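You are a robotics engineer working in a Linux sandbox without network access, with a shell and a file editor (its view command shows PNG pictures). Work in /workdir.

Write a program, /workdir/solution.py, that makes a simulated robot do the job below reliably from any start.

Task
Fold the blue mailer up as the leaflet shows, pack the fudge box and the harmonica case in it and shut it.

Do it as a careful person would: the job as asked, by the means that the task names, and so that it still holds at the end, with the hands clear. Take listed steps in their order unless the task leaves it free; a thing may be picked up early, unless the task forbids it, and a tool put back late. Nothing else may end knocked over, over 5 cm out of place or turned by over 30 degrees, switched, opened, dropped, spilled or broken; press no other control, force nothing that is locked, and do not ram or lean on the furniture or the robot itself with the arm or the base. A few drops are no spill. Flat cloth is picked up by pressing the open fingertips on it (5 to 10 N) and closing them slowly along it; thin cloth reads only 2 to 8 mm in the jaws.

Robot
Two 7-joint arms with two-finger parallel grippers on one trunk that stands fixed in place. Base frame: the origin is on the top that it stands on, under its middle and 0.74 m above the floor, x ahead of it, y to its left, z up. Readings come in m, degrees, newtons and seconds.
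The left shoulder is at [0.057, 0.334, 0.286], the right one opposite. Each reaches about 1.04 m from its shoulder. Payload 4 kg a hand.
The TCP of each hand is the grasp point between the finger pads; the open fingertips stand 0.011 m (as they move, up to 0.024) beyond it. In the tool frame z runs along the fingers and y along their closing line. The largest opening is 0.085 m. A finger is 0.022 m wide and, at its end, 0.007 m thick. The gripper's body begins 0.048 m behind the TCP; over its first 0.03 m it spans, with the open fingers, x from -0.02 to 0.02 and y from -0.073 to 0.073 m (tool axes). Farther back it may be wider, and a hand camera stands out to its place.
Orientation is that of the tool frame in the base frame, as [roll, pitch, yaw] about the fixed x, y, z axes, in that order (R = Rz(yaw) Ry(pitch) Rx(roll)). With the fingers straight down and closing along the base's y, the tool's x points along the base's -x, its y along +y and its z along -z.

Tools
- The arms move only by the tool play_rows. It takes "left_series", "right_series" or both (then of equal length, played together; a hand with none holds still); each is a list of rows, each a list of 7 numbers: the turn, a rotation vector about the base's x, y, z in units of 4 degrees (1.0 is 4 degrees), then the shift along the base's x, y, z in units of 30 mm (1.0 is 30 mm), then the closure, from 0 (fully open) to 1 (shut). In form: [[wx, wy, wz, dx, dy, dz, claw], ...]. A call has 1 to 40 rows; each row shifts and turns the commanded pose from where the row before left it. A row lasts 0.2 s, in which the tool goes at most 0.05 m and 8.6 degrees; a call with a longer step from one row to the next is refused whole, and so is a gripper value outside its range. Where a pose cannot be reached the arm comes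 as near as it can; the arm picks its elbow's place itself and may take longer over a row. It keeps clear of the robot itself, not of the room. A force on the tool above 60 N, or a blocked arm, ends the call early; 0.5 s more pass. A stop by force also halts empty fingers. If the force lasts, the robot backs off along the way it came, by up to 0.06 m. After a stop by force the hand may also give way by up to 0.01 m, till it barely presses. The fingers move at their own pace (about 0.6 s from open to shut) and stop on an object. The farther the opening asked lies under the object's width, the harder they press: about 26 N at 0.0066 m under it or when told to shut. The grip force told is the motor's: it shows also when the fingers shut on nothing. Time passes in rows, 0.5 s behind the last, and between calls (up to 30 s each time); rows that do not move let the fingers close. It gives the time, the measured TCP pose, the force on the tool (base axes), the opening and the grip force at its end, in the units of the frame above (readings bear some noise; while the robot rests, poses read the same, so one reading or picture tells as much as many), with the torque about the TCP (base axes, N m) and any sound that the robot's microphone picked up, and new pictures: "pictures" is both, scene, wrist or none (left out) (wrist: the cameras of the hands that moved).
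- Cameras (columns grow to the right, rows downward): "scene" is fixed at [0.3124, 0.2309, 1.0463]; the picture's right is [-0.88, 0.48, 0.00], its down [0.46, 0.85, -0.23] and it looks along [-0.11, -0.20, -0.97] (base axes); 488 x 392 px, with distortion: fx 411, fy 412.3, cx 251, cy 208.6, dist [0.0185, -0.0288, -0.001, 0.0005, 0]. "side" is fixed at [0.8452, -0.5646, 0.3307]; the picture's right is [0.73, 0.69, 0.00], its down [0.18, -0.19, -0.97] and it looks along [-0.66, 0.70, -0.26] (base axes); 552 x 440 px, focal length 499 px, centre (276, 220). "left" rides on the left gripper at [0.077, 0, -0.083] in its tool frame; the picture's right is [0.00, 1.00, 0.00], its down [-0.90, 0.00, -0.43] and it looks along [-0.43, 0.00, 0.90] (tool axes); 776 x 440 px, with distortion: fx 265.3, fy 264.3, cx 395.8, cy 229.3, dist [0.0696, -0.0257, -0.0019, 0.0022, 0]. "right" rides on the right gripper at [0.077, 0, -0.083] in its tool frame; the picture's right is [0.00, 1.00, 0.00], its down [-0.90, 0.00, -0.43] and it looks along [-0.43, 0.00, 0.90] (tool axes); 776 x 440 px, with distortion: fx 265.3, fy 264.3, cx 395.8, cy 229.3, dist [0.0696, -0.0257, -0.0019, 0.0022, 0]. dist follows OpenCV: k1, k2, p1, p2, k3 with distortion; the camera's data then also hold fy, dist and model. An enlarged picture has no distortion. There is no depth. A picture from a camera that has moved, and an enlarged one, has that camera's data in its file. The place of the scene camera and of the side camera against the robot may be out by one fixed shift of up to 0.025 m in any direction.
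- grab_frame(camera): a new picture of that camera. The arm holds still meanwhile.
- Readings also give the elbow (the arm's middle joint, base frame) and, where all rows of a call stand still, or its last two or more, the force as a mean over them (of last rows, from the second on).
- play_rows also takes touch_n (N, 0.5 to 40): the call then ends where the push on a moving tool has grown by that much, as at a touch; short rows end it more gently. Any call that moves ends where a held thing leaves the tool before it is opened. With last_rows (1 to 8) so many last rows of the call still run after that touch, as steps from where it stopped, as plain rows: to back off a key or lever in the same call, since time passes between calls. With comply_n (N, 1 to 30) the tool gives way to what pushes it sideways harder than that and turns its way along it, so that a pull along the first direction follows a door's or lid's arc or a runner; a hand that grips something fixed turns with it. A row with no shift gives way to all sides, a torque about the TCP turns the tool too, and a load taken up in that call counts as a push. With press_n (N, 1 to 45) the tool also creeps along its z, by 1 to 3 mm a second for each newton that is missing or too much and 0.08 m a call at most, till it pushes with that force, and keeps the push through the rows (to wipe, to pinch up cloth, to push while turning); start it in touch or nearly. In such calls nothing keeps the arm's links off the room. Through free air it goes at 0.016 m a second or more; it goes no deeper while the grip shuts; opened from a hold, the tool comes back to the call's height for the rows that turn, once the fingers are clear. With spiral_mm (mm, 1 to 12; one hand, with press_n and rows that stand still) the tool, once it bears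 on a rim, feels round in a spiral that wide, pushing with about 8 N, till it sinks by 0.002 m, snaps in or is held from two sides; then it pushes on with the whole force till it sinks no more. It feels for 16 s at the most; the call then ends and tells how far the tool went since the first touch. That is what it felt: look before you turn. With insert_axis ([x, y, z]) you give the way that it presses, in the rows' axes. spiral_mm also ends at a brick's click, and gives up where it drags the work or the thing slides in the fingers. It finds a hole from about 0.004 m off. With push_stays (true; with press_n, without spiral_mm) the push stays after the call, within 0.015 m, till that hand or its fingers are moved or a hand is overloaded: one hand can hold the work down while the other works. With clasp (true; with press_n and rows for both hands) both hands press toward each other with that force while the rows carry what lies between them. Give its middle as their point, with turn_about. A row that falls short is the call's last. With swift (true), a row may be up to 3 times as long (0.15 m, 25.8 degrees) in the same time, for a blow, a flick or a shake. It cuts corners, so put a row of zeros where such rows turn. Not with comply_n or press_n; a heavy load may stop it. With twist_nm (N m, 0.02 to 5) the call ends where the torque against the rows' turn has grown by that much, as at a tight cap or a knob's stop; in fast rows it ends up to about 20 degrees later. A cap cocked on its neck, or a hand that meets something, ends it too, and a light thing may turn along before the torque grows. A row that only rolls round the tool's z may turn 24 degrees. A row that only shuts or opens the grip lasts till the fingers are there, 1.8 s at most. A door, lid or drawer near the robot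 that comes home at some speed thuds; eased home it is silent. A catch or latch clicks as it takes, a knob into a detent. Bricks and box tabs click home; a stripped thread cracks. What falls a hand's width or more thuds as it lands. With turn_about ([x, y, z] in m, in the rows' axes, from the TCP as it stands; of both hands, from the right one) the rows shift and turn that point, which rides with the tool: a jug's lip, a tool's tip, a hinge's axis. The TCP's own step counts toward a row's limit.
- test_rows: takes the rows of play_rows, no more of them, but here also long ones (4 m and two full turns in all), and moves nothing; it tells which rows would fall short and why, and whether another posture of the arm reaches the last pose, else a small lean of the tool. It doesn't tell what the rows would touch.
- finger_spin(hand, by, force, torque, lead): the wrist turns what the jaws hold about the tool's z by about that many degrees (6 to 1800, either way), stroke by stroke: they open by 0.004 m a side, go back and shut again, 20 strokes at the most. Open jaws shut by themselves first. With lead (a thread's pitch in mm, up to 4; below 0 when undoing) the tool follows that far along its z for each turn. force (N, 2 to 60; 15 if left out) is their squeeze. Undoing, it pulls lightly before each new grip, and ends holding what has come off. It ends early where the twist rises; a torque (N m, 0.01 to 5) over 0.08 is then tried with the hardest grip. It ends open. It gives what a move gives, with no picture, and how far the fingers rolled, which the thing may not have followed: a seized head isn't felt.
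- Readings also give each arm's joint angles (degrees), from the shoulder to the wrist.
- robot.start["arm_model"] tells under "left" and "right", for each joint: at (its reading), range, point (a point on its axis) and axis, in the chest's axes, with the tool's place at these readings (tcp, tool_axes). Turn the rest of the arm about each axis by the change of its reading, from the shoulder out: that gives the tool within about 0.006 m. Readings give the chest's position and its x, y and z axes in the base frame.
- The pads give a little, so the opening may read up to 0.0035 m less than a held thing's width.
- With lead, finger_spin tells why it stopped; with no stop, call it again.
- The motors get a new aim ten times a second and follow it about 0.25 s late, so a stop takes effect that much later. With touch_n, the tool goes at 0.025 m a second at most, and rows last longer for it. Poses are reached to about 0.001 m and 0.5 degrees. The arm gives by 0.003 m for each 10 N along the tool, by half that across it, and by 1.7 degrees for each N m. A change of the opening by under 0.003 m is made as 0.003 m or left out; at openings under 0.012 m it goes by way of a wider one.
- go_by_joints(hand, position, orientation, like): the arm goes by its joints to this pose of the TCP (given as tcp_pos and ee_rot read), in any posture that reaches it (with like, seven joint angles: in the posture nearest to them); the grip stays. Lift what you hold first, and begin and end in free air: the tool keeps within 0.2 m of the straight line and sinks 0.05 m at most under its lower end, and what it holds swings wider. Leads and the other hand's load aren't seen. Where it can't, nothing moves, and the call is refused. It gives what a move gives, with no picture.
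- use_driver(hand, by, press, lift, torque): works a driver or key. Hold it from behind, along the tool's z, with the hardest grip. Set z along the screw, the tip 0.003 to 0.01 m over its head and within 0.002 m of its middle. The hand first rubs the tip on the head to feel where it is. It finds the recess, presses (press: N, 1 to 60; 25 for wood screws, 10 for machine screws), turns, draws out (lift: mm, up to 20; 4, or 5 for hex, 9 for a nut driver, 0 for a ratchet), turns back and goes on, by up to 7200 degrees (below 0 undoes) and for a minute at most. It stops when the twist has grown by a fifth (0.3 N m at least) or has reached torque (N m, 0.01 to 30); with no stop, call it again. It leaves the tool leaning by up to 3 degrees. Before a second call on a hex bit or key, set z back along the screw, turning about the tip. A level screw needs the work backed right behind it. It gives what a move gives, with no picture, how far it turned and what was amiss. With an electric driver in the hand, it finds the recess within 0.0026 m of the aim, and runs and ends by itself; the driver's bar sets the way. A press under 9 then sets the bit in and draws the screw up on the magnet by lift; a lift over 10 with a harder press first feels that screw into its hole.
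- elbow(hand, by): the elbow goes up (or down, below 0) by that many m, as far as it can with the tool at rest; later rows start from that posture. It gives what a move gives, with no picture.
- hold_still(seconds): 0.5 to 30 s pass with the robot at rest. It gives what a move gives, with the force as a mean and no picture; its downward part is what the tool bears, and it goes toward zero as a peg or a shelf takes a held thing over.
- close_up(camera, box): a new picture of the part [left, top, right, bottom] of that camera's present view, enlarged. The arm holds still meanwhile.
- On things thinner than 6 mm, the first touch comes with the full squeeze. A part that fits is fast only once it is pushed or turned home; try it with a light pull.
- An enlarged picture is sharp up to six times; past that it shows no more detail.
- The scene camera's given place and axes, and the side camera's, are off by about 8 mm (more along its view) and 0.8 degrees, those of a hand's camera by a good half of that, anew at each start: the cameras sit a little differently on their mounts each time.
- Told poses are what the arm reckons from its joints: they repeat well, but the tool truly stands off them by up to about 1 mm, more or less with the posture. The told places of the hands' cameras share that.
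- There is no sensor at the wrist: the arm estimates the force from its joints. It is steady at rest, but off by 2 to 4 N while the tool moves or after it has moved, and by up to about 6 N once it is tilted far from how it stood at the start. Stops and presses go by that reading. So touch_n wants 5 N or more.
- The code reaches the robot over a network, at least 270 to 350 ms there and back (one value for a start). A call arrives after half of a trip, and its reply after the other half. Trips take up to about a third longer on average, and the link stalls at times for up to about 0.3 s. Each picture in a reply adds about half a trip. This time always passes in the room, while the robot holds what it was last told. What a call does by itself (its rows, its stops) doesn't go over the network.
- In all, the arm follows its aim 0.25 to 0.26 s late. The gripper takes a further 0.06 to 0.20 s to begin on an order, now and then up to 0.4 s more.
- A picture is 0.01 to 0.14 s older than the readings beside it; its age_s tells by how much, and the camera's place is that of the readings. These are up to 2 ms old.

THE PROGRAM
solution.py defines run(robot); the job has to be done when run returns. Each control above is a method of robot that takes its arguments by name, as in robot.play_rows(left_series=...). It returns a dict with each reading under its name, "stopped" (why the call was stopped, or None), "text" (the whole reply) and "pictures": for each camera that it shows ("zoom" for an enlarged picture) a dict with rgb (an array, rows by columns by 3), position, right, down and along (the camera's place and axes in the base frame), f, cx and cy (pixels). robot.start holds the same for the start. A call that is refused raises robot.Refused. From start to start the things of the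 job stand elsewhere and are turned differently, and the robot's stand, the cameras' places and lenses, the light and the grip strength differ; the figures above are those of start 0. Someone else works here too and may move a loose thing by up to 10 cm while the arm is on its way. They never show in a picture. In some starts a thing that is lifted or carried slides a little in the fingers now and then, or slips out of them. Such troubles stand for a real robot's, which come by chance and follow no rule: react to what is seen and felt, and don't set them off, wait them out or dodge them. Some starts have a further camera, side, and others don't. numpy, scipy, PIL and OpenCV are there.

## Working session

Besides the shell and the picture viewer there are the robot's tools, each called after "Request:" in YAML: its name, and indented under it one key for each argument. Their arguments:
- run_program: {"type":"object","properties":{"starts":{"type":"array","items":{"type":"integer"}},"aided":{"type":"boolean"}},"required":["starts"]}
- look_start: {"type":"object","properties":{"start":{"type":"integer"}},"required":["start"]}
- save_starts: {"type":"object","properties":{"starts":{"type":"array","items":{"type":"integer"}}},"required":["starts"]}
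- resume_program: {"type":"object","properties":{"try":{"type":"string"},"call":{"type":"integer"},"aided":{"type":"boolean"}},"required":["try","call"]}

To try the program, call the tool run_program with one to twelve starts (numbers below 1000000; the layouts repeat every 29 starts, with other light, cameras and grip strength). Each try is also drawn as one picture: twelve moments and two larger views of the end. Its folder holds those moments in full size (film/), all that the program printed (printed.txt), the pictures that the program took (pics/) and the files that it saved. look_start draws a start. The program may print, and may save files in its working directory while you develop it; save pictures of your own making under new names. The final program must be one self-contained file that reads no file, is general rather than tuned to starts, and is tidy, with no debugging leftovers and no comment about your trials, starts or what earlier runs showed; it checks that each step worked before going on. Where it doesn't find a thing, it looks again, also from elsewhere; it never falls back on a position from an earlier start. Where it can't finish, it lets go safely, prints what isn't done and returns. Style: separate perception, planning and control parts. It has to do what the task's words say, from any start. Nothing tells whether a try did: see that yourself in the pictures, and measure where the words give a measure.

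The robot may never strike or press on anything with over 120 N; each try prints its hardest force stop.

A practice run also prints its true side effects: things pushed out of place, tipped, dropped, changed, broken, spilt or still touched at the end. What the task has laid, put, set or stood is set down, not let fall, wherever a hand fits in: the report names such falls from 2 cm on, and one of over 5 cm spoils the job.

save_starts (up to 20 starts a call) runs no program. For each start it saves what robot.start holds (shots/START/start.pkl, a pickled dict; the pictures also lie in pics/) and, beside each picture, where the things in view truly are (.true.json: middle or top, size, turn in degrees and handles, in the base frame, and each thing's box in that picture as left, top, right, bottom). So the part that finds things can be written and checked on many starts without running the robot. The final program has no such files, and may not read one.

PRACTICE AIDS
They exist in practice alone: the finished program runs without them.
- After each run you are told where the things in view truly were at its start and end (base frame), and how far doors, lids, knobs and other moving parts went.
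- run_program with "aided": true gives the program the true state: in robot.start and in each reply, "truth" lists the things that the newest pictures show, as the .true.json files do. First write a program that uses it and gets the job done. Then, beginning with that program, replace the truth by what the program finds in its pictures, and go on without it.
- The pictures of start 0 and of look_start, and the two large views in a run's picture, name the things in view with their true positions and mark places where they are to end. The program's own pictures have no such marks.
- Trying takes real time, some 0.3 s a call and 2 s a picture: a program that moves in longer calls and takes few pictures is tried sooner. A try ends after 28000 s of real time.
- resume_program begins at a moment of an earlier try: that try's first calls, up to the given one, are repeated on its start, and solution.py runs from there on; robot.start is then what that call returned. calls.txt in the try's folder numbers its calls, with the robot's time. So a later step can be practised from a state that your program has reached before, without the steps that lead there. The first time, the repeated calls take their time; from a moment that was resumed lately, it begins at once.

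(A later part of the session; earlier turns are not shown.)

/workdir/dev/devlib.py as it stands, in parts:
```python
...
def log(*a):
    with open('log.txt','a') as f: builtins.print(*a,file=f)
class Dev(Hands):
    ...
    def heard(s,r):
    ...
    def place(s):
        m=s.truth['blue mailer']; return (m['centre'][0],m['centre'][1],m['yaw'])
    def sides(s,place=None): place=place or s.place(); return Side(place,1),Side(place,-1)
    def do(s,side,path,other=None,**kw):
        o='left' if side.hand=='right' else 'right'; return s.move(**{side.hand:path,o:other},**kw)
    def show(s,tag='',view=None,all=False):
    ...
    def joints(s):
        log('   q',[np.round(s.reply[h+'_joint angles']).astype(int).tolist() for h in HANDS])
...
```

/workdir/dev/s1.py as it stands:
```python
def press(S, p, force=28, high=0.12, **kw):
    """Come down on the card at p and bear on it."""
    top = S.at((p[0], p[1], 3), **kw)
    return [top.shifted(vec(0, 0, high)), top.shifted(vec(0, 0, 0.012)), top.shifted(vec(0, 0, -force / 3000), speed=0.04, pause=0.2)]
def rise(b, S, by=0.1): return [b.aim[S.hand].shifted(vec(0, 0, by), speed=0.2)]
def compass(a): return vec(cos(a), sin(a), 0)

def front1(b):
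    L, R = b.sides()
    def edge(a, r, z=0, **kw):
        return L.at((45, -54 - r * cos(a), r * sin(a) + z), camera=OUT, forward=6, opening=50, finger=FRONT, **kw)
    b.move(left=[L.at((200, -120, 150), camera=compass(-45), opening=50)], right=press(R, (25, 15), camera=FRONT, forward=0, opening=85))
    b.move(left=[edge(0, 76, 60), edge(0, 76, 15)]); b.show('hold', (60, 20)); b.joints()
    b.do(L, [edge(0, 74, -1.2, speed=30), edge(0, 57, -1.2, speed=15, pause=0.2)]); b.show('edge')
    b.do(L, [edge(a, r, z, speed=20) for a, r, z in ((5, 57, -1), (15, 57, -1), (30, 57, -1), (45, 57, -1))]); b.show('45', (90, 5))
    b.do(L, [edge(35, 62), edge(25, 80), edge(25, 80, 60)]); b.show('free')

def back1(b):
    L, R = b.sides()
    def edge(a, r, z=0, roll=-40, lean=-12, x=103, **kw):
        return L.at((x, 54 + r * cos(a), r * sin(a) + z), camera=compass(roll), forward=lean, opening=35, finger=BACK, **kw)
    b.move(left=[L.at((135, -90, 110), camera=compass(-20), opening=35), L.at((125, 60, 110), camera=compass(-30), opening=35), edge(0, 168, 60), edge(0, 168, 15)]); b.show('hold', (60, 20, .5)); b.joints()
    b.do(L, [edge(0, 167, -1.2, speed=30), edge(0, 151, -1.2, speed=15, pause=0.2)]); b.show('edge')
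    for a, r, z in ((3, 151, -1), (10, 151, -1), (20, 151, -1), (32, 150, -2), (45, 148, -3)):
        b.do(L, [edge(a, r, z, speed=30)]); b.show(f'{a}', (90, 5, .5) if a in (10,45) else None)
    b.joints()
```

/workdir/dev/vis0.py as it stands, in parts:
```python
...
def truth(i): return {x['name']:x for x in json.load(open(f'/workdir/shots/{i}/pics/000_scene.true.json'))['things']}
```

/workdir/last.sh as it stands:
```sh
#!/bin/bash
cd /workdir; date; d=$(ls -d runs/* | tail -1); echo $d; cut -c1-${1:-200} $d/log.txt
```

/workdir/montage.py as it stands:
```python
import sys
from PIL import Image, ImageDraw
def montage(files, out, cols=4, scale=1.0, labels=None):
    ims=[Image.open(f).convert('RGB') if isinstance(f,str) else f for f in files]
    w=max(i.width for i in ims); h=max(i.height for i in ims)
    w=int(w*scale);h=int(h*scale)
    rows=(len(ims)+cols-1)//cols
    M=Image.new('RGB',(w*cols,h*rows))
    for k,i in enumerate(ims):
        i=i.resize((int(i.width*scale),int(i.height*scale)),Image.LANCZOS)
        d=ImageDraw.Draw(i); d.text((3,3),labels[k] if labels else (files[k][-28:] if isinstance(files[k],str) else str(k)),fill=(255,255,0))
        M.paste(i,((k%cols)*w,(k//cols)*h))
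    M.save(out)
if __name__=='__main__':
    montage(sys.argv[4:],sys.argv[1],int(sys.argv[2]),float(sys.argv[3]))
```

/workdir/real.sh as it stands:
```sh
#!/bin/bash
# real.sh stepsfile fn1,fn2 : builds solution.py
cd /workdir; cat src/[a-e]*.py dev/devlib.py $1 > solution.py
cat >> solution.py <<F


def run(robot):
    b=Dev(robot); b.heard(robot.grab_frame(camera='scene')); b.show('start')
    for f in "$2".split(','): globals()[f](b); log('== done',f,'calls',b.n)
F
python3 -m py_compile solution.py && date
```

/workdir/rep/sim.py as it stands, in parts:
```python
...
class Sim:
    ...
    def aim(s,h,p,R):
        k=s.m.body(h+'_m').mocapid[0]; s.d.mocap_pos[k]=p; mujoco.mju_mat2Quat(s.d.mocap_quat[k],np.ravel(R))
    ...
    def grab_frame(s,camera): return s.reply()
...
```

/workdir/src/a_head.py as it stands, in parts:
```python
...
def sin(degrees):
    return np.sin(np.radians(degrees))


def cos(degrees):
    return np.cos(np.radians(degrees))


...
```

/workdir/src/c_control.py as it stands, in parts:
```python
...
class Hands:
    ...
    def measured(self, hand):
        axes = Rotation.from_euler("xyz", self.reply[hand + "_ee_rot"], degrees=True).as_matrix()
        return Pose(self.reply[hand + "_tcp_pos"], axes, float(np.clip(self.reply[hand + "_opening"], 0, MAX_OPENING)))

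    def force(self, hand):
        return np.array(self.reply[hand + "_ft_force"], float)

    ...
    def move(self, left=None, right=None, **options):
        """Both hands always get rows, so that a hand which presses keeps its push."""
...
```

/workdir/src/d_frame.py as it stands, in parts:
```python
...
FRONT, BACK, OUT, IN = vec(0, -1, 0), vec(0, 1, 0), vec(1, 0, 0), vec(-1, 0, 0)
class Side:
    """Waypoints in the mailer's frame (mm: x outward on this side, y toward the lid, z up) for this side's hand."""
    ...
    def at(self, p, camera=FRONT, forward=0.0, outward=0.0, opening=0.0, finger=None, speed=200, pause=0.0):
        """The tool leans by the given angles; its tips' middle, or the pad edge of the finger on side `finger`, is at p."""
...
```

Request:
run_program:
  starts: [12]
  aided: true

```text
start 12: the program ran to its end; ended at 39 s after 27 calls; force stops 0; side effects: gift box is still touched; picture: runs/025_start12/film.png
truly, at the start (base frame, m): blue mailer middle [0.217, -0.021, 0.002], turned 88.0 degrees; fudge box middle [0.185, -0.355, 0.011], turned 39.0 degrees; blue mailer inside top [0.213, -0.021, 0.003], turned 88.0 degrees; harmonica case middle [0.286, 0.326, 0.011], turned 147.0 degrees; blue mailer left front ear middle [0.299, -0.132, 0.002], turned to -0.0 degrees (shut 90.0, open 0.0); blue mailer right front ear middle [0.305, 0.085, 0.002], turned to -0.0 degrees (shut 90.0, open 0.0); blue mailer left inner wall middle [0.212, -0.213, 0.002], turned to 0.0 degrees (shut 90.0, open 0.0); blue mailer left wall top middle [0.213, -0.178, 0.002], turned to 0.0 degrees (shut 90.0, open 0.0); blue mailer right inner wall middle [0.223, 0.171, 0.002], turned to 0.0 degrees (shut 90.0, open 0.0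); blue mailer right wall top middle [0.222, 0.136, 0.002], turned to 0.0 degrees (shut 90.0, open 0.0); blue mailer right outer wall middle [0.221, 0.1, 0.002], turned to -0.0 degrees (shut 90.0, open 0.0); blue mailer front wall middle [0.303, -0.024, 0.002], turned to 0.0 degrees (shut 90.0, open 0.0); blue mailer left outer wall middle [0.214, -0.142, 0.002], turned to -0.0 degrees (shut 90.0, open 0.0); blue mailer right back ear middle [0.135, 0.09, 0.002], turned to 0.0 degrees (shut 90.0, open 0.0); blue mailer left back ear middle [0.129, -0.127, 0.002], turned to 0.0 degrees (shut 90.0, open 0.0)
truly, at the end (base frame, m): blue mailer middle [0.216, -0.021, 0.002], turned 89.0 degrees; fudge box middle [0.185, -0.355, 0.011], turned 39.0 degrees; blue mailer inside top [0.212, -0.02, 0.003], turned 89.0 degrees; harmonica case middle [0.286, 0.326, 0.011], turned 147.0 degrees; blue mailer back wall middle [0.13, -0.019, 0.002], turned to 0.0 degrees (shut 90.0, open 0.0); blue mailer left outer wall middle [0.214, -0.142, 0.002], turned to 0.0 degrees (shut 90.0, open 0.0); blue mailer front wall middle [0.301, -0.022, 0.01], turned to 14.8 degrees (shut 90.0, open 0.0); blue mailer left back ear middle [0.129, -0.128, 0.002], turned to 0.0 degrees (shut 90.0, open 0.0); blue mailer right lid wing middle [0.047, 0.084, 0.002], turned to -0.0 degrees (shut 90.0, open 0.0); blue mailer left front ear middle [0.298, -0.131, 0.009], turned to 0.0 degrees (shut 90.0, open 0.0); blue mailer left wall top middle [0.213, -0.177, 0.002], turned to -0.0 degrees (shut 90.0, open 0.0); blue mailer right back ear middle [0.134, 0.09, 0.002], turned to 0.0 degrees (shut 90.0, open 0.0); blue mailer right outer wall middle [0.219, 0.1, 0.002], turned to 0.0 degrees (shut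 90.0, open 0.0); blue mailer lid middle [0.045, -0.017, 0.002], turned to -0.0 degrees (shut 90.0, open 0.0); blue mailer right front ear middle [0.303, 0.086, 0.009], turned to -0.0 degrees (shut 90.0, open 0.0); blue mailer left inner wall middle [0.212, -0.213, 0.002], turned to -0.0 degrees (shut 90.0, open 0.0)
truly, parts that move: blue mailer left front ear turns from 90 (shut) to 0 (open) degrees: -0 at the start, -0 to -0 on the way, 0 at the end; blue mailer right front ear turns from 90 (shut) to 0 (open) degrees: -0 at the start, -0 to -0 on the way, -0 at the end; blue mailer left inner wall turns from 90 (shut) to 0 (open) degrees: 0 at the start, 0 to 0 on the way, -0 at the end; blue mailer left wall top turns from 90 (shut) to 0 (open) degrees: 0 at the start, 0 to 0 on the way, -0 at the end; blue mailer right inner wall turns from 90 (shut) to 0 (open) degrees: 0 at the start, 0 to 0 on the way, 0 at the end; blue mailer right wall top turns from 90 (shut) to 0 (open) degrees: 0 at the start, 0 to 0 on the way, -0 at the end; blue mailer right outer wall turns from 90 (shut) to 0 (open) degrees: -0 at the start, -0 to -0 on the way, 0 at the end; blue mailer front wall turns from 90 (shut) to 0 (open) degrees: 0 at the start, 0 to 37.9 on the way, 14.8 at the end
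```

```bash
cd /workdir; ./last.sh; d=$(ls -d runs/* | tail -1); python3 montage.py v/b.png 3 0.5 $d/z*.png
```

```text
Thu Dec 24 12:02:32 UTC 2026
runs/025_start12
start t=0 M=217,-21,2/88/0  l[0,0,0] r[0,0,0]
   q [[21, 8, -12, 120, 2, 52, -34], [-5, 12, -43, 119, 10, 53, -44]]
== done park calls 4
hold t=12 M=217,-21,2/88/0  l[0,-1,0] r[0,-2,25]
   q [[48, 39, 3, 109, -10, 37, -125], [49, 38, -20, 130, 43, 18, -108]]
edge t=15 M=217,-21,2/88/0  l[9,0,2] r[0,-2,26]
45 t=19 M=216,-21,2/89/0 FW=38 l[9,0,1] r[-1,-2,26]
free t=21 M=216,-21,2/89/0 FW=15 l[1,-1,-2] r[-1,-2,26]
== done front1 calls 13
   TXT left hand out of reach, approached as far as the arm can: row 13 (row 13: the arm would meet the robot's body; short by 0.006 m and 0.0 degrees)
hold t=25 M=216,-21,2/89/0  l[1,0,0] r[0,-1,26]
   q [[126, 25, 14, 136, 13, 24, -175], [49, 38, -20, 130, 43, 18, -108]]
   TXT left hand out of reach, approached as far as the arm can: row 1 (row 1: the arm would meet the robot's body; short by 0.005 m and 0.0 degrees)
edge t=27 M=216,-21,2/89/0  l[0,0,0] r[-1,-1,26]
3 t=29 M=216,-21,2/89/0  l[0,0,0] r[-1,-1,26]
10 t=31 M=216,-21,2/89/0  l[0,-2,-2] r[-1,-1,25]
20 t=34 M=216,-21,2/89/0  l[-1,0,-2] r[-1,-1,26]
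32 t=36 M=216,-21,2/89/0  l[0,-2,-3] r[-1,-1,26]
45 t=38 M=216,-21,2/89/0  l[-1,0,-2] r[-1,-1,25]
   q [[133, 14, 36, 136, 6, 34, -151], [49, 38, -20, 130, 43, 18, -108]]
== done back1 calls 27
```

```bash
cd /workdir; python3 - <<'E'
s=open('dev/s1.py').read()
s+='''
def drag(b, goal=(0.262, -0.01, 90), force=12):
    L, R = b.sides(); kw = dict(camera=FRONT, forward=12, opening=85)
    b.do(R, press(R, (0, 25), force=force, **kw)); b.show('press')
    a = b.place()
    b.do(R, [Side(goal, -1).at((0, 25, 3 - force / 3), speed=40, **kw)]); b.show('dragged')
def dragtest(b):
    drag(b, (0.25, 0.03, 110), 8); b.do(b.sides()[1], rise(b, b.sides()[1], 0.03)); b.show('up')
    drag(b, (0.262, -0.01, 90), 16); b.do(b.sides()[1], rise(b, b.sides()[1], 0.03)); b.show('up')
'''
s=s.replace("right=press(R, (25, 15), camera=FRONT, forward=0, opening=85))","right=press(R, (0, 35), camera=FRONT, forward=0, opening=85, high=0.03))").replace("L.at((45, -54 - r","L.at((60, -54 - r")
s=s.replace("roll=-40, lean=-12, x=103","roll=-35, lean=-7, x=100").replace("opening=35, finger=BACK","opening=50, finger=BACK").replace("151","150")
open('dev/s1.py','w').write(s)
E
python3 rep/go.py dev/s1.py fn=park,dragtest,front1,back1 save=k1 cols=3 pose=0.217,-0.021,88 | cut -c1-200;  ./real.sh dev/s1.py park,dragtest,front1,back1
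```

```text
   q [[2, 10, -34, 119, 7, 53, -39], [2, 10, -34, 119, 7, 53, -39]]
press t=5 M=217,-21,1/88/0  l[0,0,0] r[0,0,13]
       r:pad+>base=21 r:pad->base=21 | ! 
dragged t=7 M=246,22,1/103/0  l[0,0,0] r[-3,-5,13]
       r:pad+>base=18 r:pad->base=30 | ! 
up t=8 M=246,22,2/103/0  l[0,0,0] r[0,0,0]
       r:pad+>base=6 r:pad->base=7 | ! hand-hand=0
press t=11 M=246,22,1/103/0  l[0,0,0] r[0,0,20]
       r:pad+>base=10 r:pad->base=10 | ! hand-hand=0
dragged t=13 M=260,-5,2/93/0  l[0,0,0] r[-4,8,20]
       r:pad+>base=27 r:pad->base=19 | ! 
up t=14 M=260,-5,2/93/0  l[0,0,0] r[0,0,0]
       r:pad+>base=11 r:pad->base=9 | ! 
hold t=18 M=260,-5,2/93/0  l[0,0,0] r[0,0,25]
       r:pad+>base=13 r:pad->base=13 | ! hand-hand=11
   q [[32, 40, -10, 109, 4, 36, -135], [52, 40, -15, 122, 28, 20, -87]]
edge t=21 M=259,-5,2/93/0  l[11,2,0] r[-3,0,21]
       r:pad+>base=14 r:pad->base=14 l:pad+>FW=17 | ! hand-hand=0
45 t=24 M=258,-5,2/94/0 FW=43 l[10,1,4] r[-5,0,21]
       r:pad+>base=14 r:pad->base=14 l:pad+>FW=14 | ! hand-hand=9
free t=26 M=258,-5,2/94/0 FW=19 l[0,0,0] r[-4,-1,26]
       r:pad+>base=13 r:pad->base=13 l:pad+>FW=10 | ! hand-hand=5
hold t=29 M=258,-5,2/94/0  l[0,0,0] r[-3,0,25]
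       r:pad+>base=15 r:pad->base=15 | ! hand-hand=18 left wrist-pole=23 left j7=3 left fore-pole=29 hand-post=19
   q [[105, 29, 7, 139, 15, 14, -172], [52, 40, -15, 122, 28, 20, -87]]
edge t=32 M=259,-5,2/93/0  l[-12,-1,6] r[-1,0,25]
       r:pad+>base=15 r:pad->base=15 l:pad->table=19 l:pad->RLW=9 | ! left j7=2 left fore-pole=27 left wrist-pole=21 hand-post=10
3 t=33 M=259,-6,2/93/0 lid=1 l[-9,2,0] r[1,-1,25]
       l:pad->table=6 r:pad+>base=12 r:pad->base=13 l:pad->RLW=10 | ! hand-post=17
10 t=35 M=260,-6,2/93/0 BW=5 lid=6 RLW=4 l[-8,2,0] r[2,-1,24]
       r:pad+>base=12 r:pad->base=12 l:pad->RLW=10 | ! 
20 t=37 M=260,-6,2/93/0 BW=0 lid=-0 RLW=0 l[0,0,0] r[2,-1,24]
       r:pad+>base=12 r:pad->base=13 l:pad->RLW=9 | ! 
32 t=39 M=260,-6,2/93/0  l[0,0,0] r[1,-1,24]
       r:pad+>base=12 r:pad->base=13 | ! 
45 t=41 M=260,-6,2/93/0  l[0,0,0] r[1,0,24]
       r:pad+>base=12 r:pad->base=12 | ! 
   q [[88, 12, 2, 135, 12, 33, -155], [52, 40, -15, 122, 28, 20, -87]]
wall 9s
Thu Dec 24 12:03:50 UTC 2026
```

Request:
run_program:
  starts: [12]
  aided: true

```text
start 12: the program ran to its end; ended at 53 s after 39 calls; force stops 0; side effects: gift box is still touched; picture: runs/026_start12/film.png
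truly, at the start (base frame, m): blue mailer middle [0.217, -0.021, 0.002], turned 88.0 degrees; fudge box middle [0.185, -0.355, 0.011], turned 39.0 degrees; blue mailer inside top [0.213, -0.021, 0.003], turned 88.0 degrees; harmonica case middle [0.286, 0.326, 0.011], turned 147.0 degrees; blue mailer left front ear middle [0.299, -0.132, 0.002], turned to -0.0 degrees (shut 90.0, open 0.0); blue mailer right front ear middle [0.305, 0.085, 0.002], turned to -0.0 degrees (shut 90.0, open 0.0); blue mailer left inner wall middle [0.212, -0.213, 0.002], turned to 0.0 degrees (shut 90.0, open 0.0); blue mailer left wall top middle [0.213, -0.178, 0.002], turned to 0.0 degrees (shut 90.0, open 0.0); blue mailer right inner wall middle [0.223, 0.171, 0.002], turned to 0.0 degrees (shut 90.0, open 0.0); blue mailer right wall top middle [0.222, 0.136, 0.002], turned to 0.0 degrees (shut 90.0, open 0.0); blue mailer right outer wall middle [0.221, 0.1, 0.002], turned to -0.0 degrees (shut 90.0, open 0.0); blue mailer front wall middle [0.303, -0.024, 0.002], turned to 0.0 degrees (shut 90.0, open 0.0); blue mailer left outer wall middle [0.214, -0.142, 0.002], turned to -0.0 degrees (shut 90.0, open 0.0); blue mailer right back ear middle [0.135, 0.09, 0.002], turned to 0.0 degrees (shut 90.0, open 0.0); blue mailer left back ear middle [0.129, -0.127, 0.002], turned to 0.0 degrees (shut 90.0, open 0.0)
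truly, at the end (base frame, m): blue mailer middle [0.256, 0.0, 0.002], turned 94.0 degrees; fudge box middle [0.185, -0.355, 0.011], turned 39.0 degrees; blue mailer inside top [0.252, 0.0, 0.003], turned 94.0 degrees; harmonica case middle [0.286, 0.326, 0.011], turned 147.0 degrees; blue mailer back wall middle [0.169, -0.006, 0.002], turned to 0.0 degrees (shut 90.0, open 0.0); blue mailer front wall middle [0.342, 0.007, 0.002], turned to -0.0 degrees (shut 90.0, open 0.0); blue mailer right back ear middle [0.163, 0.103, 0.002], turned to 0.5 degrees (shut 90.0, open 0.0); blue mailer left back ear middle [0.179, -0.114, 0.002], turned to 0.5 degrees (shut 90.0, open 0.0); blue mailer right outer wall middle [0.247, 0.121, 0.002], turned to 0.3 degrees (shut 90.0, open 0.0); blue mailer left outer wall middle [0.265, -0.12, 0.002], turned to 0.6 degrees (shut 90.0, open 0.0); blue mailer right lid wing middle [0.077, 0.088, 0.002], turned to -0.0 degrees (shut 90.0, open 0.0); blue mailer lid middle [0.085, -0.012, 0.002], turned to -0.0 degrees (shut 90.0, open 0.0); blue mailer right wall top middle [0.244, 0.157, 0.002], turned to -0.1 degrees (shut 90.0, open 0.0); blue mailer right front ear middle [0.332, 0.115, 0.002], turned to 0.5 degrees (shut 90.0, open 0.0); blue mailer left front ear middle [0.349, -0.102, 0.002], turned to 0.4 degrees (shut 90.0, open 0.0); blue mailer left wall top middle [0.267, -0.156, 0.002], turned to -0.1 degrees (shut 90.0, open 0.0)
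truly, parts that move: blue mailer left front ear turns from 90 (shut) to 0 (open) degrees: -0 at the start, -0 to 0.4 on the way, 0.4 at the end; blue mailer right front ear turns from 90 (shut) to 0 (open) degrees: -0 at the start, -0 to 0.5 on the way, 0.5 at the end; blue mailer left inner wall turns from 90 (shut) to 0 (open) degrees: 0 at the start, 0 to 0 on the way, 0 at the end; blue mailer left wall top turns from 90 (shut) to 0 (open) degrees: 0 at the start, -0.1 to 0 on the way, -0.1 at the end; blue mailer right inner wall turns from 90 (shut) to 0 (open) degrees: 0 at the start, -0.1 to 0 on the way, -0.1 at the end; blue mailer right wall top turns from 90 (shut) to 0 (open) degrees: 0 at the start, -0.1 to 0 on the way, -0.1 at the end; blue mailer right outer wall turns from 90 (shut) to 0 (open) degrees: -0 at the start, -0 to 0.3 on the way, 0.3 at the end; blue mailer front wall turns from 90 (shut) to 0 (open) degrees: 0 at the start, 0 to 0.2 on the way, -0 at the end
```

```bash
cd /workdir; ./last.sh; d=$(ls -d runs/* | tail -1); python3 montage.py v/b.png 3 0.5 $d/z*.png
```

```text
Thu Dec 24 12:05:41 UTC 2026
runs/026_start12
start t=0 M=217,-21,2/88/0  l[0,0,0] r[0,0,0]
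   q [[21, 8, -12, 120, 2, 52, -34], [-5, 12, -43, 119, 10, 53, -44]]
== done park calls 4
press t=9 M=217,-21,2/88/0  l[1,-1,0] r[-2,1,11]
dragged t=12 M=248,7,2/96/0  l[1,-1,0] r[-3,-2,11]
up t=13 M=248,7,2/96/0  l[1,-1,0] r[-1,2,-2]
press t=16 M=248,7,2/96/0  l[1,-1,0] r[-1,-1,20]
dragged t=18 M=258,1,2/94/0  l[1,-1,0] r[-5,6,13]
   STOP stopped in row 1 (right hand): the held thing left the tool; the commanded pose is now the
up t=20 M=258,0,2/94/0  l[1,-1,0] r[0,2,-1]
== done dragtest calls 16
hold t=25 M=258,0,2/94/0  l[1,0,1] r[-2,-1,21]
   q [[41, 38, 5, 111, -12, 36, -121], [49, 40, -20, 121, 33, 24, -92]]
edge t=28 M=258,0,2/94/0  l[16,1,-5] r[-1,-1,21]
45 t=32 M=256,0,2/94/0  l[0,-1,-2] r[-2,-1,21]
free t=34 M=256,0,2/94/0  l[1,-1,0] r[-2,-1,20]
== done front1 calls 25
hold t=39 M=256,0,2/94/0  l[0,-1,0] r[-2,0,21]
   q [[106, 29, 7, 140, 14, 14, -173], [50, 40, -19, 122, 33, 23, -92]]
edge t=42 M=256,0,2/94/0  l[-5,-1,5] r[-2,-1,20]
3 t=44 M=256,0,2/94/0  l[0,-1,-1] r[-2,-1,20]
10 t=46 M=256,0,2/94/0  l[-1,-2,-2] r[-2,-1,20]
20 t=48 M=256,0,2/94/0  l[1,0,-2] r[-2,-1,20]
32 t=50 M=256,0,2/94/0  l[-2,-2,-2] r[-2,0,20]
45 t=53 M=256,0,2/94/0  l[-1,-2,-1] r[-2,-1,20]
   q [[106, 12, 23, 136, 4, 33, -147], [50, 40, -19, 122, 33, 23, -92]]
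== done back1 calls 39
```

```bash
cd /workdir; cat > dev/x1.py <<'E'

exec(open('/workdir/dev/s1.py').read()) if False else None
def trials(b):
    L, R = b.sides()
    b.move(left=[L.at((200, -120, 150), camera=compass(-45), opening=50)], right=press(R, (0, 38), camera=FRONT, forward=0, opening=85, force=36))
    F = lambda: np.round(L.axes.T @ b.force('left')).astype(int).tolist()
    for lean, z0, ov, sp in [(6,-1.2,7,20),(6,-1.2,11,20),(6,-3,4,20),(6,-3,7,20),(6,-3,11,20),(3,-3,4,20),(3,-3,7,20),(3,-3,11,20),(3,-3,15,20),(3,-3,7,60),(3,-3,11,60),(3,-1.2,7,20),(10,-3,7,20),(10,-3,11,20)]:
        L, R = b.sides()
        def edge(a, r, z=0, **kw):
            return L.at((62, -54 - r * cos(a), r * sin(a) + z), camera=OUT, forward=lean, opening=85, finger=FRONT, **kw)
        b.do(L, [edge(0, 72, 15), edge(0, 72, z0, speed=30)]); f0 = F(); zz = b.measured('left').p[2] - b.aim['left'].p[2]
        r = 64.5 - ov
        b.do(L, [edge(0, r, z0, speed=20)]); f1 = F()
        b.do(L, [edge(a, r, z, speed=sp) for a, z in ((5, z0), (14, z0))]); f2 = F()
        b.heard(b.robot.grab_frame(camera='scene'))
        log(lean, z0, ov, sp, f0, round(zz * 1000, 1), f1, f2, b.truth.get('front wall', {}).get('now'), 'front wall' in b.seen, b.place())
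        b.do(L, [edge(3, r, speed=40), edge(3, 75, speed=40)])
E
python3 - <<'E'
s=open('/workdir/dev/s1.py').read(); x=open('/workdir/dev/x1.py').read().replace("exec(open('/workdir/dev/s1.py').read()) if False else None","")
open('/workdir/dev/x1.py','w').write(s[:s.index('def front1')]+x)
E
python3 rep/go.py dev/x1.py fn=park,trials pose=0.217,-0.021,88 | cut -c1-200;  ./real.sh dev/x1.py park,trials
```

```text
   q [[2, 10, -34, 119, 7, 53, -39], [2, 10, -34, 119, 7, 53, -39]]
6 -1.2 7 20 [0, 1, 4] 1.3 [2, -16, 0] [1, -13, 0] 10.97170744719883 True (np.float64(0.21533285953010264), np.float64(-0.02075943968215889), np.float64(88.53866019318069))
6 -1.2 11 20 [0, 1, 4] 1.3 [2, -18, 0] [2, -18, 1] 11.009435971486718 True (np.float64(0.21258440486219057), np.float64(-0.02048986696870107), np.float64(89.47870734553408))
6 -3 4 20 [0, 1, 8] 2.7 [0, -9, 6] [1, -12, 0] 10.147025869679569 True (np.float64(0.21246124787139717), np.float64(-0.02038930082712377), np.float64(89.65064301117911))
6 -3 7 20 [0, 1, 8] 2.7 [0, -15, 5] [1, -14, 0] 9.774735763499415 True (np.float64(0.21127590834657373), np.float64(-0.020157224555708158), np.float64(90.19056118748205))
6 -3 11 20 [0, 1, 8] 2.7 [1, -17, 0] [2, -20, 1] 9.51876715069766 True (np.float64(0.20876155870623514), np.float64(-0.02006499674938593), np.float64(91.09443913396949))
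3 -3 4 20 [0, 1, 7] 2.5 [0, -9, 6] [1, -11, 0] 10.257049675913946 True (np.float64(0.20874498372919778), np.float64(-0.019930299911239888), np.float64(91.2512512697927))
3 -3 7 20 [0, 1, 7] 2.5 [0, -16, 5] [1, -14, 0] 9.965730521893935 True (np.float64(0.20756615342417936), np.float64(-0.01973790073909113), np.float64(91.79929681566642))
3 -3 11 20 [0, 1, 7] 2.5 [1, -21, 4] [5, -13, -1] 9.716763622579844 True (np.float64(0.20506272034424824), np.float64(-0.019719743017440138), np.float64(92.71986267712263))
3 -3 15 20 [0, 1, 7] 2.5 [2, -27, 3] [3, -26, 2] 9.605438709288736 True (np.float64(0.2014937806487982), np.float64(-0.019764309105894867), np.float64(94.10818498169779))
3 -3 7 60 [0, 1, 7] 2.5 [0, -17, 5] [2, -21, 1] 10.272884329112086 True (np.float64(0.20124039481015635), np.float64(-0.019545157092955803), np.float64(94.47967995202094))
3 -3 11 60 [0, 1, 7] 2.5 [1, -21, 4] [2, -21, 2] 9.959734203528436 True (np.float64(0.19929405253132454), np.float64(-0.0196069306204476), np.float64(95.35930744724295))
3 -1.2 7 20 [0, 0, 3] 1.1 [1, -16, 0] [1, -14, 0] 11.59624338076198 True (np.float64(0.19865949789793513), np.float64(-0.01947447468318594), np.float64(95.799831458719))
10 -3 7 20 [0, 1, 8] 3.0 [0, -16, 6] [3, -22, 2] 9.68016167024845 True (np.float64(0.19786603396509655), np.float64(-0.019367988078808195), np.float64(96.2768334362489))
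10 -3 11 20 [0, 1, 8] 3.0 [0, -21, 6] [2, -20, 1] 9.340781540748015 True (np.float64(0.1957569343336109), np.float64(-0.019567769373364474), np.float64(97.1538849519769))
wall 31s
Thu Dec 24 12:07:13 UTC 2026
```

Request:
run_program:
  starts: [12]
  aided: true

```text
start 12: the program ran to its end; ended at 109 s after 74 calls; force stops 0; side effects: gift box is still touched; picture: runs/027_start12/film.png
truly, at the start (base frame, m): blue mailer middle [0.217, -0.021, 0.002], turned 88.0 degrees; fudge box middle [0.185, -0.355, 0.011], turned 39.0 degrees; blue mailer inside top [0.213, -0.021, 0.003], turned 88.0 degrees; harmonica case middle [0.286, 0.326, 0.011], turned 147.0 degrees; blue mailer left front ear middle [0.299, -0.132, 0.002], turned to -0.0 degrees (shut 90.0, open 0.0); blue mailer right front ear middle [0.305, 0.085, 0.002], turned to -0.0 degrees (shut 90.0, open 0.0); blue mailer left inner wall middle [0.212, -0.213, 0.002], turned to 0.0 degrees (shut 90.0, open 0.0); blue mailer left wall top middle [0.213, -0.178, 0.002], turned to 0.0 degrees (shut 90.0, open 0.0); blue mailer right inner wall middle [0.223, 0.171, 0.002], turned to 0.0 degrees (shut 90.0, open 0.0); blue mailer right wall top middle [0.222, 0.136, 0.002], turned to 0.0 degrees (shut 90.0, open 0.0); blue mailer right outer wall middle [0.221, 0.1, 0.002], turned to -0.0 degrees (shut 90.0, open 0.0); blue mailer front wall middle [0.303, -0.024, 0.002], turned to 0.0 degrees (shut 90.0, open 0.0); blue mailer left outer wall middle [0.214, -0.142, 0.002], turned to -0.0 degrees (shut 90.0, open 0.0); blue mailer right back ear middle [0.135, 0.09, 0.002], turned to 0.0 degrees (shut 90.0, open 0.0); blue mailer left back ear middle [0.129,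 -0.127, 0.002], turned to 0.0 degrees (shut 90.0, open 0.0)
truly, at the end (base frame, m): blue mailer middle [0.211, -0.018, 0.002], turned 92.0 degrees; fudge box middle [0.185, -0.355, 0.011], turned 39.0 degrees; blue mailer inside top [0.207, -0.018, 0.003], turned 92.0 degrees; harmonica case middle [0.286, 0.326, 0.011], turned 147.0 degrees; blue mailer right front ear middle [0.292, 0.094, 0.002], turned to -0.0 degrees (shut 90.0, open 0.0); blue mailer back wall middle [0.124, -0.021, 0.002], turned to 0.1 degrees (shut 90.0, open 0.0); blue mailer front wall middle [0.297, -0.014, 0.002], turned to 1.0 degrees (shut 90.0, open 0.0); blue mailer right outer wall middle [0.206, 0.103, 0.002], turned to 0.4 degrees (shut 90.0, open 0.0); blue mailer right back ear middle [0.122, 0.088, 0.002], turned to 0.0 degrees (shut 90.0, open 0.0); blue mailer left back ear middle [0.13, -0.129, 0.002], turned to 0.0 degrees (shut 90.0, open 0.0); blue mailer left outer wall middle [0.215, -0.138, 0.002], turned to 0.0 degrees (shut 90.0, open 0.0); blue mailer right wall top middle [0.205, 0.139, 0.002], turned to -0.0 degrees (shut 90.0, open 0.0); blue mailer lid middle [0.039, -0.024, 0.002], turned to -0.1 degrees (shut 90.0, open 0.0); blue mailer right inner wall middle [0.204, 0.174, 0.002], turned to -0.0 degrees (shut 90.0, open 0.0); blue mailer left wall top middle [0.216, -0.174, 0.002], turned to -0.0 degrees (shut 90.0, open 0.0); blue mailer left front ear middle [0.3, -0.123, 0.002], turned to -0.0 degrees (shut 90.0, open 0.0)
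truly, parts that move: blue mailer left front ear turns from 90 (shut) to 0 (open) degrees: -0 at the start, -0 to -0 on the way, -0 at the end; blue mailer right front ear turns from 90 (shut) to 0 (open) degrees: -0 at the start, -0 to -0 on the way, -0 at the end; blue mailer left inner wall turns from 90 (shut) to 0 (open) degrees: 0 at the start, 0 to 0 on the way, 0 at the end; blue mailer left wall top turns from 90 (shut) to 0 (open) degrees: 0 at the start, 0 to 0 on the way, -0 at the end; blue mailer right inner wall turns from 90 (shut) to 0 (open) degrees: 0 at the start, 0 to 0 on the way, -0 at the end; blue mailer right wall top turns from 90 (shut) to 0 (open) degrees: 0 at the start, 0 to 0 on the way, -0 at the end; blue mailer right outer wall turns from 90 (shut) to 0 (open) degrees: -0 at the start, -0 to 0.4 on the way, 0.4 at the end; blue mailer front wall turns from 90 (shut) to 0 (open) degrees: 0 at the start, 0 to 12.5 on the way, 1 at the end
```

```bash
cd /workdir; ./last.sh
```

```text
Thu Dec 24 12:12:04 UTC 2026
runs/027_start12
start t=0 M=217,-21,2/88/0  l[0,0,0] r[0,0,0]
   q [[21, 8, -12, 120, 2, 52, -34], [-6, 12, -43, 119, 10, 53, -44]]
== done park calls 4
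6 -1.2 7 20 [0, 0, 5] 0.7 [0, -10, 2] [1, -10, -3] 10.6 True (0.217, -0.021, 89.0)
6 -1.2 11 20 [-1, 0, 5] 0.7 [2, -16, 0] [2, -15, -2] 12.0 True (0.216, -0.02, 89.0)
6 -3 4 20 [1, -2, 6] 1.8 [1, -5, 6] [-1, -7, -3] 10.0 True (0.216, -0.02, 89.0)
6 -3 7 20 [0, -2, 6] 1.9 [0, -9, 5] [-2, -10, -3] 10.3 True (0.216, -0.02, 89.0)
6 -3 11 20 [0, -1, 6] 1.7 [0, -15, 3] [2, -15, -1] 10.7 True (0.215, -0.02, 90.0)
3 -3 4 20 [1, -2, 6] 1.9 [0, -5, 6] [0, -8, -3] 10.9 True (0.215, -0.02, 90.0)
3 -3 7 20 [0, 0, 5] 1.9 [1, -11, 4] [-1, -12, -3] 10.9 True (0.215, -0.02, 90.0)
3 -3 11 20 [0, -1, 7] 1.8 [0, -15, 4] [2, -17, -2] 10.9 True (0.214, -0.019, 90.0)
3 -3 15 20 [1, 0, 5] 2.0 [3, -18, 1] [4, -18, -2] 10.7 True (0.212, -0.019, 91.0)
3 -3 7 60 [-1, 0, 7] 2.2 [0, -10, 4] [-1, -11, -3] 10.9 True (0.212, -0.019, 91.0)
3 -3 11 60 [-1, -1, 7] 2.3 [0, -16, 4] [3, -15, -1] 10.4 True (0.211, -0.018, 92.0)
3 -1.2 7 20 [0, 1, 3] 0.9 [0, -13, 0] [1, -11, -3] 12.5 True (0.211, -0.018, 92.0)
10 -3 7 20 [-1, -2, 6] 2.0 [-1, -10, 5] [-1, -11, -3] 10.6 True (0.211, -0.018, 92.0)
10 -3 11 20 [1, -3, 7] 2.1 [1, -14, 4] [1, -15, -1] 10.3 True (0.211, -0.018, 92.0)
== done trials calls 75
```

```bash
cd /workdir; ls runs/026_start12 runs/026_start12/pics | head -60; python3 montage.py v/b.png 3 0.55 runs/026_start12/z0[1-5]*.png; cat runs/026_start12/calls.txt | sed -n 16,26p | cut -c1-200
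```

```text
runs/026_start12:
calls.txt
film
film.png
log.txt
pics
printed.txt
solution.py
z01_hold.png
z02_45.png
z03_hold.png
z04_10.png
z05_45.png

runs/026_start12/pics:
000_left.json
000_left.png
000_right.json
000_right.png
000_scene.json
000_scene.png
000_side.json
000_side.png
001_scene.json
001_scene.png
002_side.json
002_side.png
006_side.json
006_side.png
009_side.json
009_side.png
011_side.json
011_side.png
013_side.json
013_side.png
016_side.json
016_side.png
018_side.json
018_side.png
022_side.json
022_side.png
023_zoom.json
023_zoom.png
025_side.json
025_side.png
028_zoom.json
028_zoom.png
030_side.json
030_side.png
033_zoom.json
033_zoom.png
035_side.json
035_side.png
037_side.json
037_side.png
040_zoom.json
040_zoom.png
042_side.json
042_side.png
045_side.json
16 22.3 s play_rows
17 24.7 s play_rows
18 24.9 s grab_frame
19 25.4 s close_up
20 28.4 s play_rows
21 28.7 s grab_frame
22 32.2 s play_rows
23 32.5 s close_up
24 34.5 s play_rows
25 34.8 s grab_frame
26 38.6 s play_rows
```

View /workdir/v/b.png

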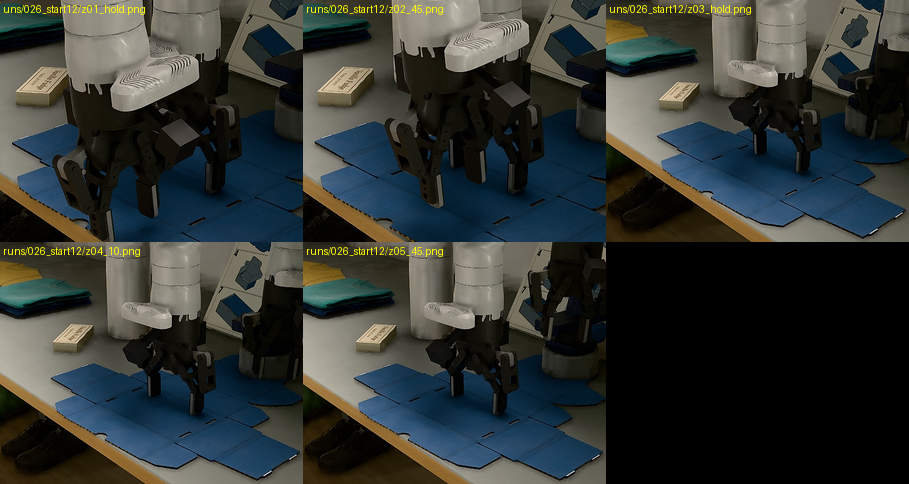

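```bash
cd /workdir; python3 - <<'E'
s=open('dev/s1.py').read()
s=s[:s.index('def front1')]+'''
def front1(b):
    L, R = b.sides()
    def edge(a, r, z=0, **kw):
        return L.at((62, -54 - r * cos(a), r * sin(a) + z), camera=OUT, forward=4, opening=85, finger=FRONT, **kw)
    b.move(left=[L.at((200, -120, 150), camera=compass(-45), opening=50)], right=press(R, (0, 38), camera=FRONT, forward=0, opening=85, force=36))
    b.move(left=[edge(0, 72, 60), edge(0, 72, 12)])
    b.do(L, [edge(0, 72, -2.5, speed=30), edge(0, 57, -2.5, speed=20)] + [edge(a, 57, z, speed=40) for a, z in ((5, -2.5), (15, -2), (30, -2), (45, -2))]); b.show('45', (90, 5))
    b.do(L, [edge(35, 62), edge(25, 80), edge(25, 80, 60)]); b.show('free')

def back1(b):
    L, R = b.sides()
    def edge(a, r, z=0, lean=-4, **kw):
        return L.at((111, 54 + r * cos(a), r * sin(a) + z), camera=compass(183), forward=lean, outward=-5, opening=70, finger=BACK, **kw)
    b.move(left=[L.at((200, -100, 130), camera=FRONT, opening=70)], right=rise(b, R, 0.02) + press(R, (-5, -5), camera=FRONT, forward=22, opening=85, force=40, high=0.02))
    b.move(left=[L.at((190, -20, 130), camera=compass(-135), opening=70, forward=10), edge(0, 66, 90), edge(0, 66, 12)]); b.show('hold', (60, 20, .5)); b.joints()
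    b.do(L, [edge(0, 66, -2, speed=30), edge(0, 53, -2, speed=20)]); b.show('edge', (90, 30, .3))
    for a, r, z, le in ((5, 53, -2, -4), (15, 53, -2, -4), (30, 53, -2, -2), (45, 53, -2, 5), (60, 53, -2, 15)):
        b.do(L, [edge(a, r, z, le, speed=40)]); b.show(f'{a}', (90, 5, .5) if a in (30,60) else None)
    b.do(L, [edge(45, 55, -2, 5), edge(32, 60, -2, 0), edge(25, 64, 0, 0), edge(25, 64, 70, 0)]); b.show('free', (90, 5, .5))
    b.joints()
'''
open('dev/s1.py','w').write(s)
E
python3 rep/go.py dev/s1.py fn=park,front1,back1 save=k1 cols=3 pose=0.217,-0.021,88 | cut -c1-200
```

```text
   q [[2, 10, -34, 119, 7, 53, -39], [2, 10, -34, 119, 7, 53, -39]]
45 t=11 M=215,-21,2/89/0 FW=39 l[15,1,8] r[-5,0,31]
       r:pad+>base=17 r:pad->base=17 l:pad+>table=20 l:pad+>FW=23 | ! hand-hand=-4 wrist-wrist=29
free t=13 M=215,-21,2/89/0 FW=18 l[0,0,0] r[-4,0,32]
       r:pad+>base=18 r:pad->base=18 l:pad+>FW=17 | ! hand-hand=-4
hold t=19 M=215,-21,1/89/0  l[0,0,0] r[-1,0,47]
       r:pad+>base=25 r:pad->base=25 | ! hand-hand=0 wrist-fore=6 wrist-wrist=5
   q [[54, 36, -34, 138, 59, 28, -52], [21, 55, -41, 111, 25, 39, -75]]
edge t=22 M=216,-21,1/89/0  l[-16,1,6] r[1,0,46]
       r:pad+>base=24 r:pad->base=24 l:pad+>table=18 l:pad+>RBE=12 | ! 
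5 t=23 M=217,-21,1/88/0 BW=1 lid=-2 RBE=3 l[-14,2,0] r[2,0,46]
       l:pad+>table=5 r:pad+>base=23 r:pad->base=23 l:pad+>RBE=16 | ! 
15 t=24 M=217,-21,1/88/0 BW=9 RBE=8 l[-14,3,0] r[3,0,46]
       r:pad+>base=23 r:pad->base=23 l:pad+>RBE=16 | ! 
30 t=25 M=217,-21,1/88/0 BW=21 RBE=14 l[-15,4,2] r[4,0,46]
       r:pad+>base=24 r:pad->base=23 l:pad+>RBE=18 | ! 
45 t=26 M=218,-21,2/88/0 BW=36 l[-13,4,3] r[4,-1,41]
       r:pad+>base=24 r:pad->base=24 l:pad+>RBE=19 | ! 
60 t=27 M=218,-21,2/87/0 BW=51 l[-13,4,10] r[4,-1,45]
       r:pad+>base=23 r:pad->base=23 l:pad+>RBE=18 | ! hand-hand=5
free t=29 M=218,-21,1/87/0 BW=21 RBE=1 l[0,0,0] r[3,-1,41]
       r:pad+>base=24 r:pad->base=24 l:pad+>RBE=16 | ! hand-hand=0
   q [[30, 26, -56, 132, 33, 43, -22], [21, 55, -41, 111, 25, 39, -75]]
wall 6s
```

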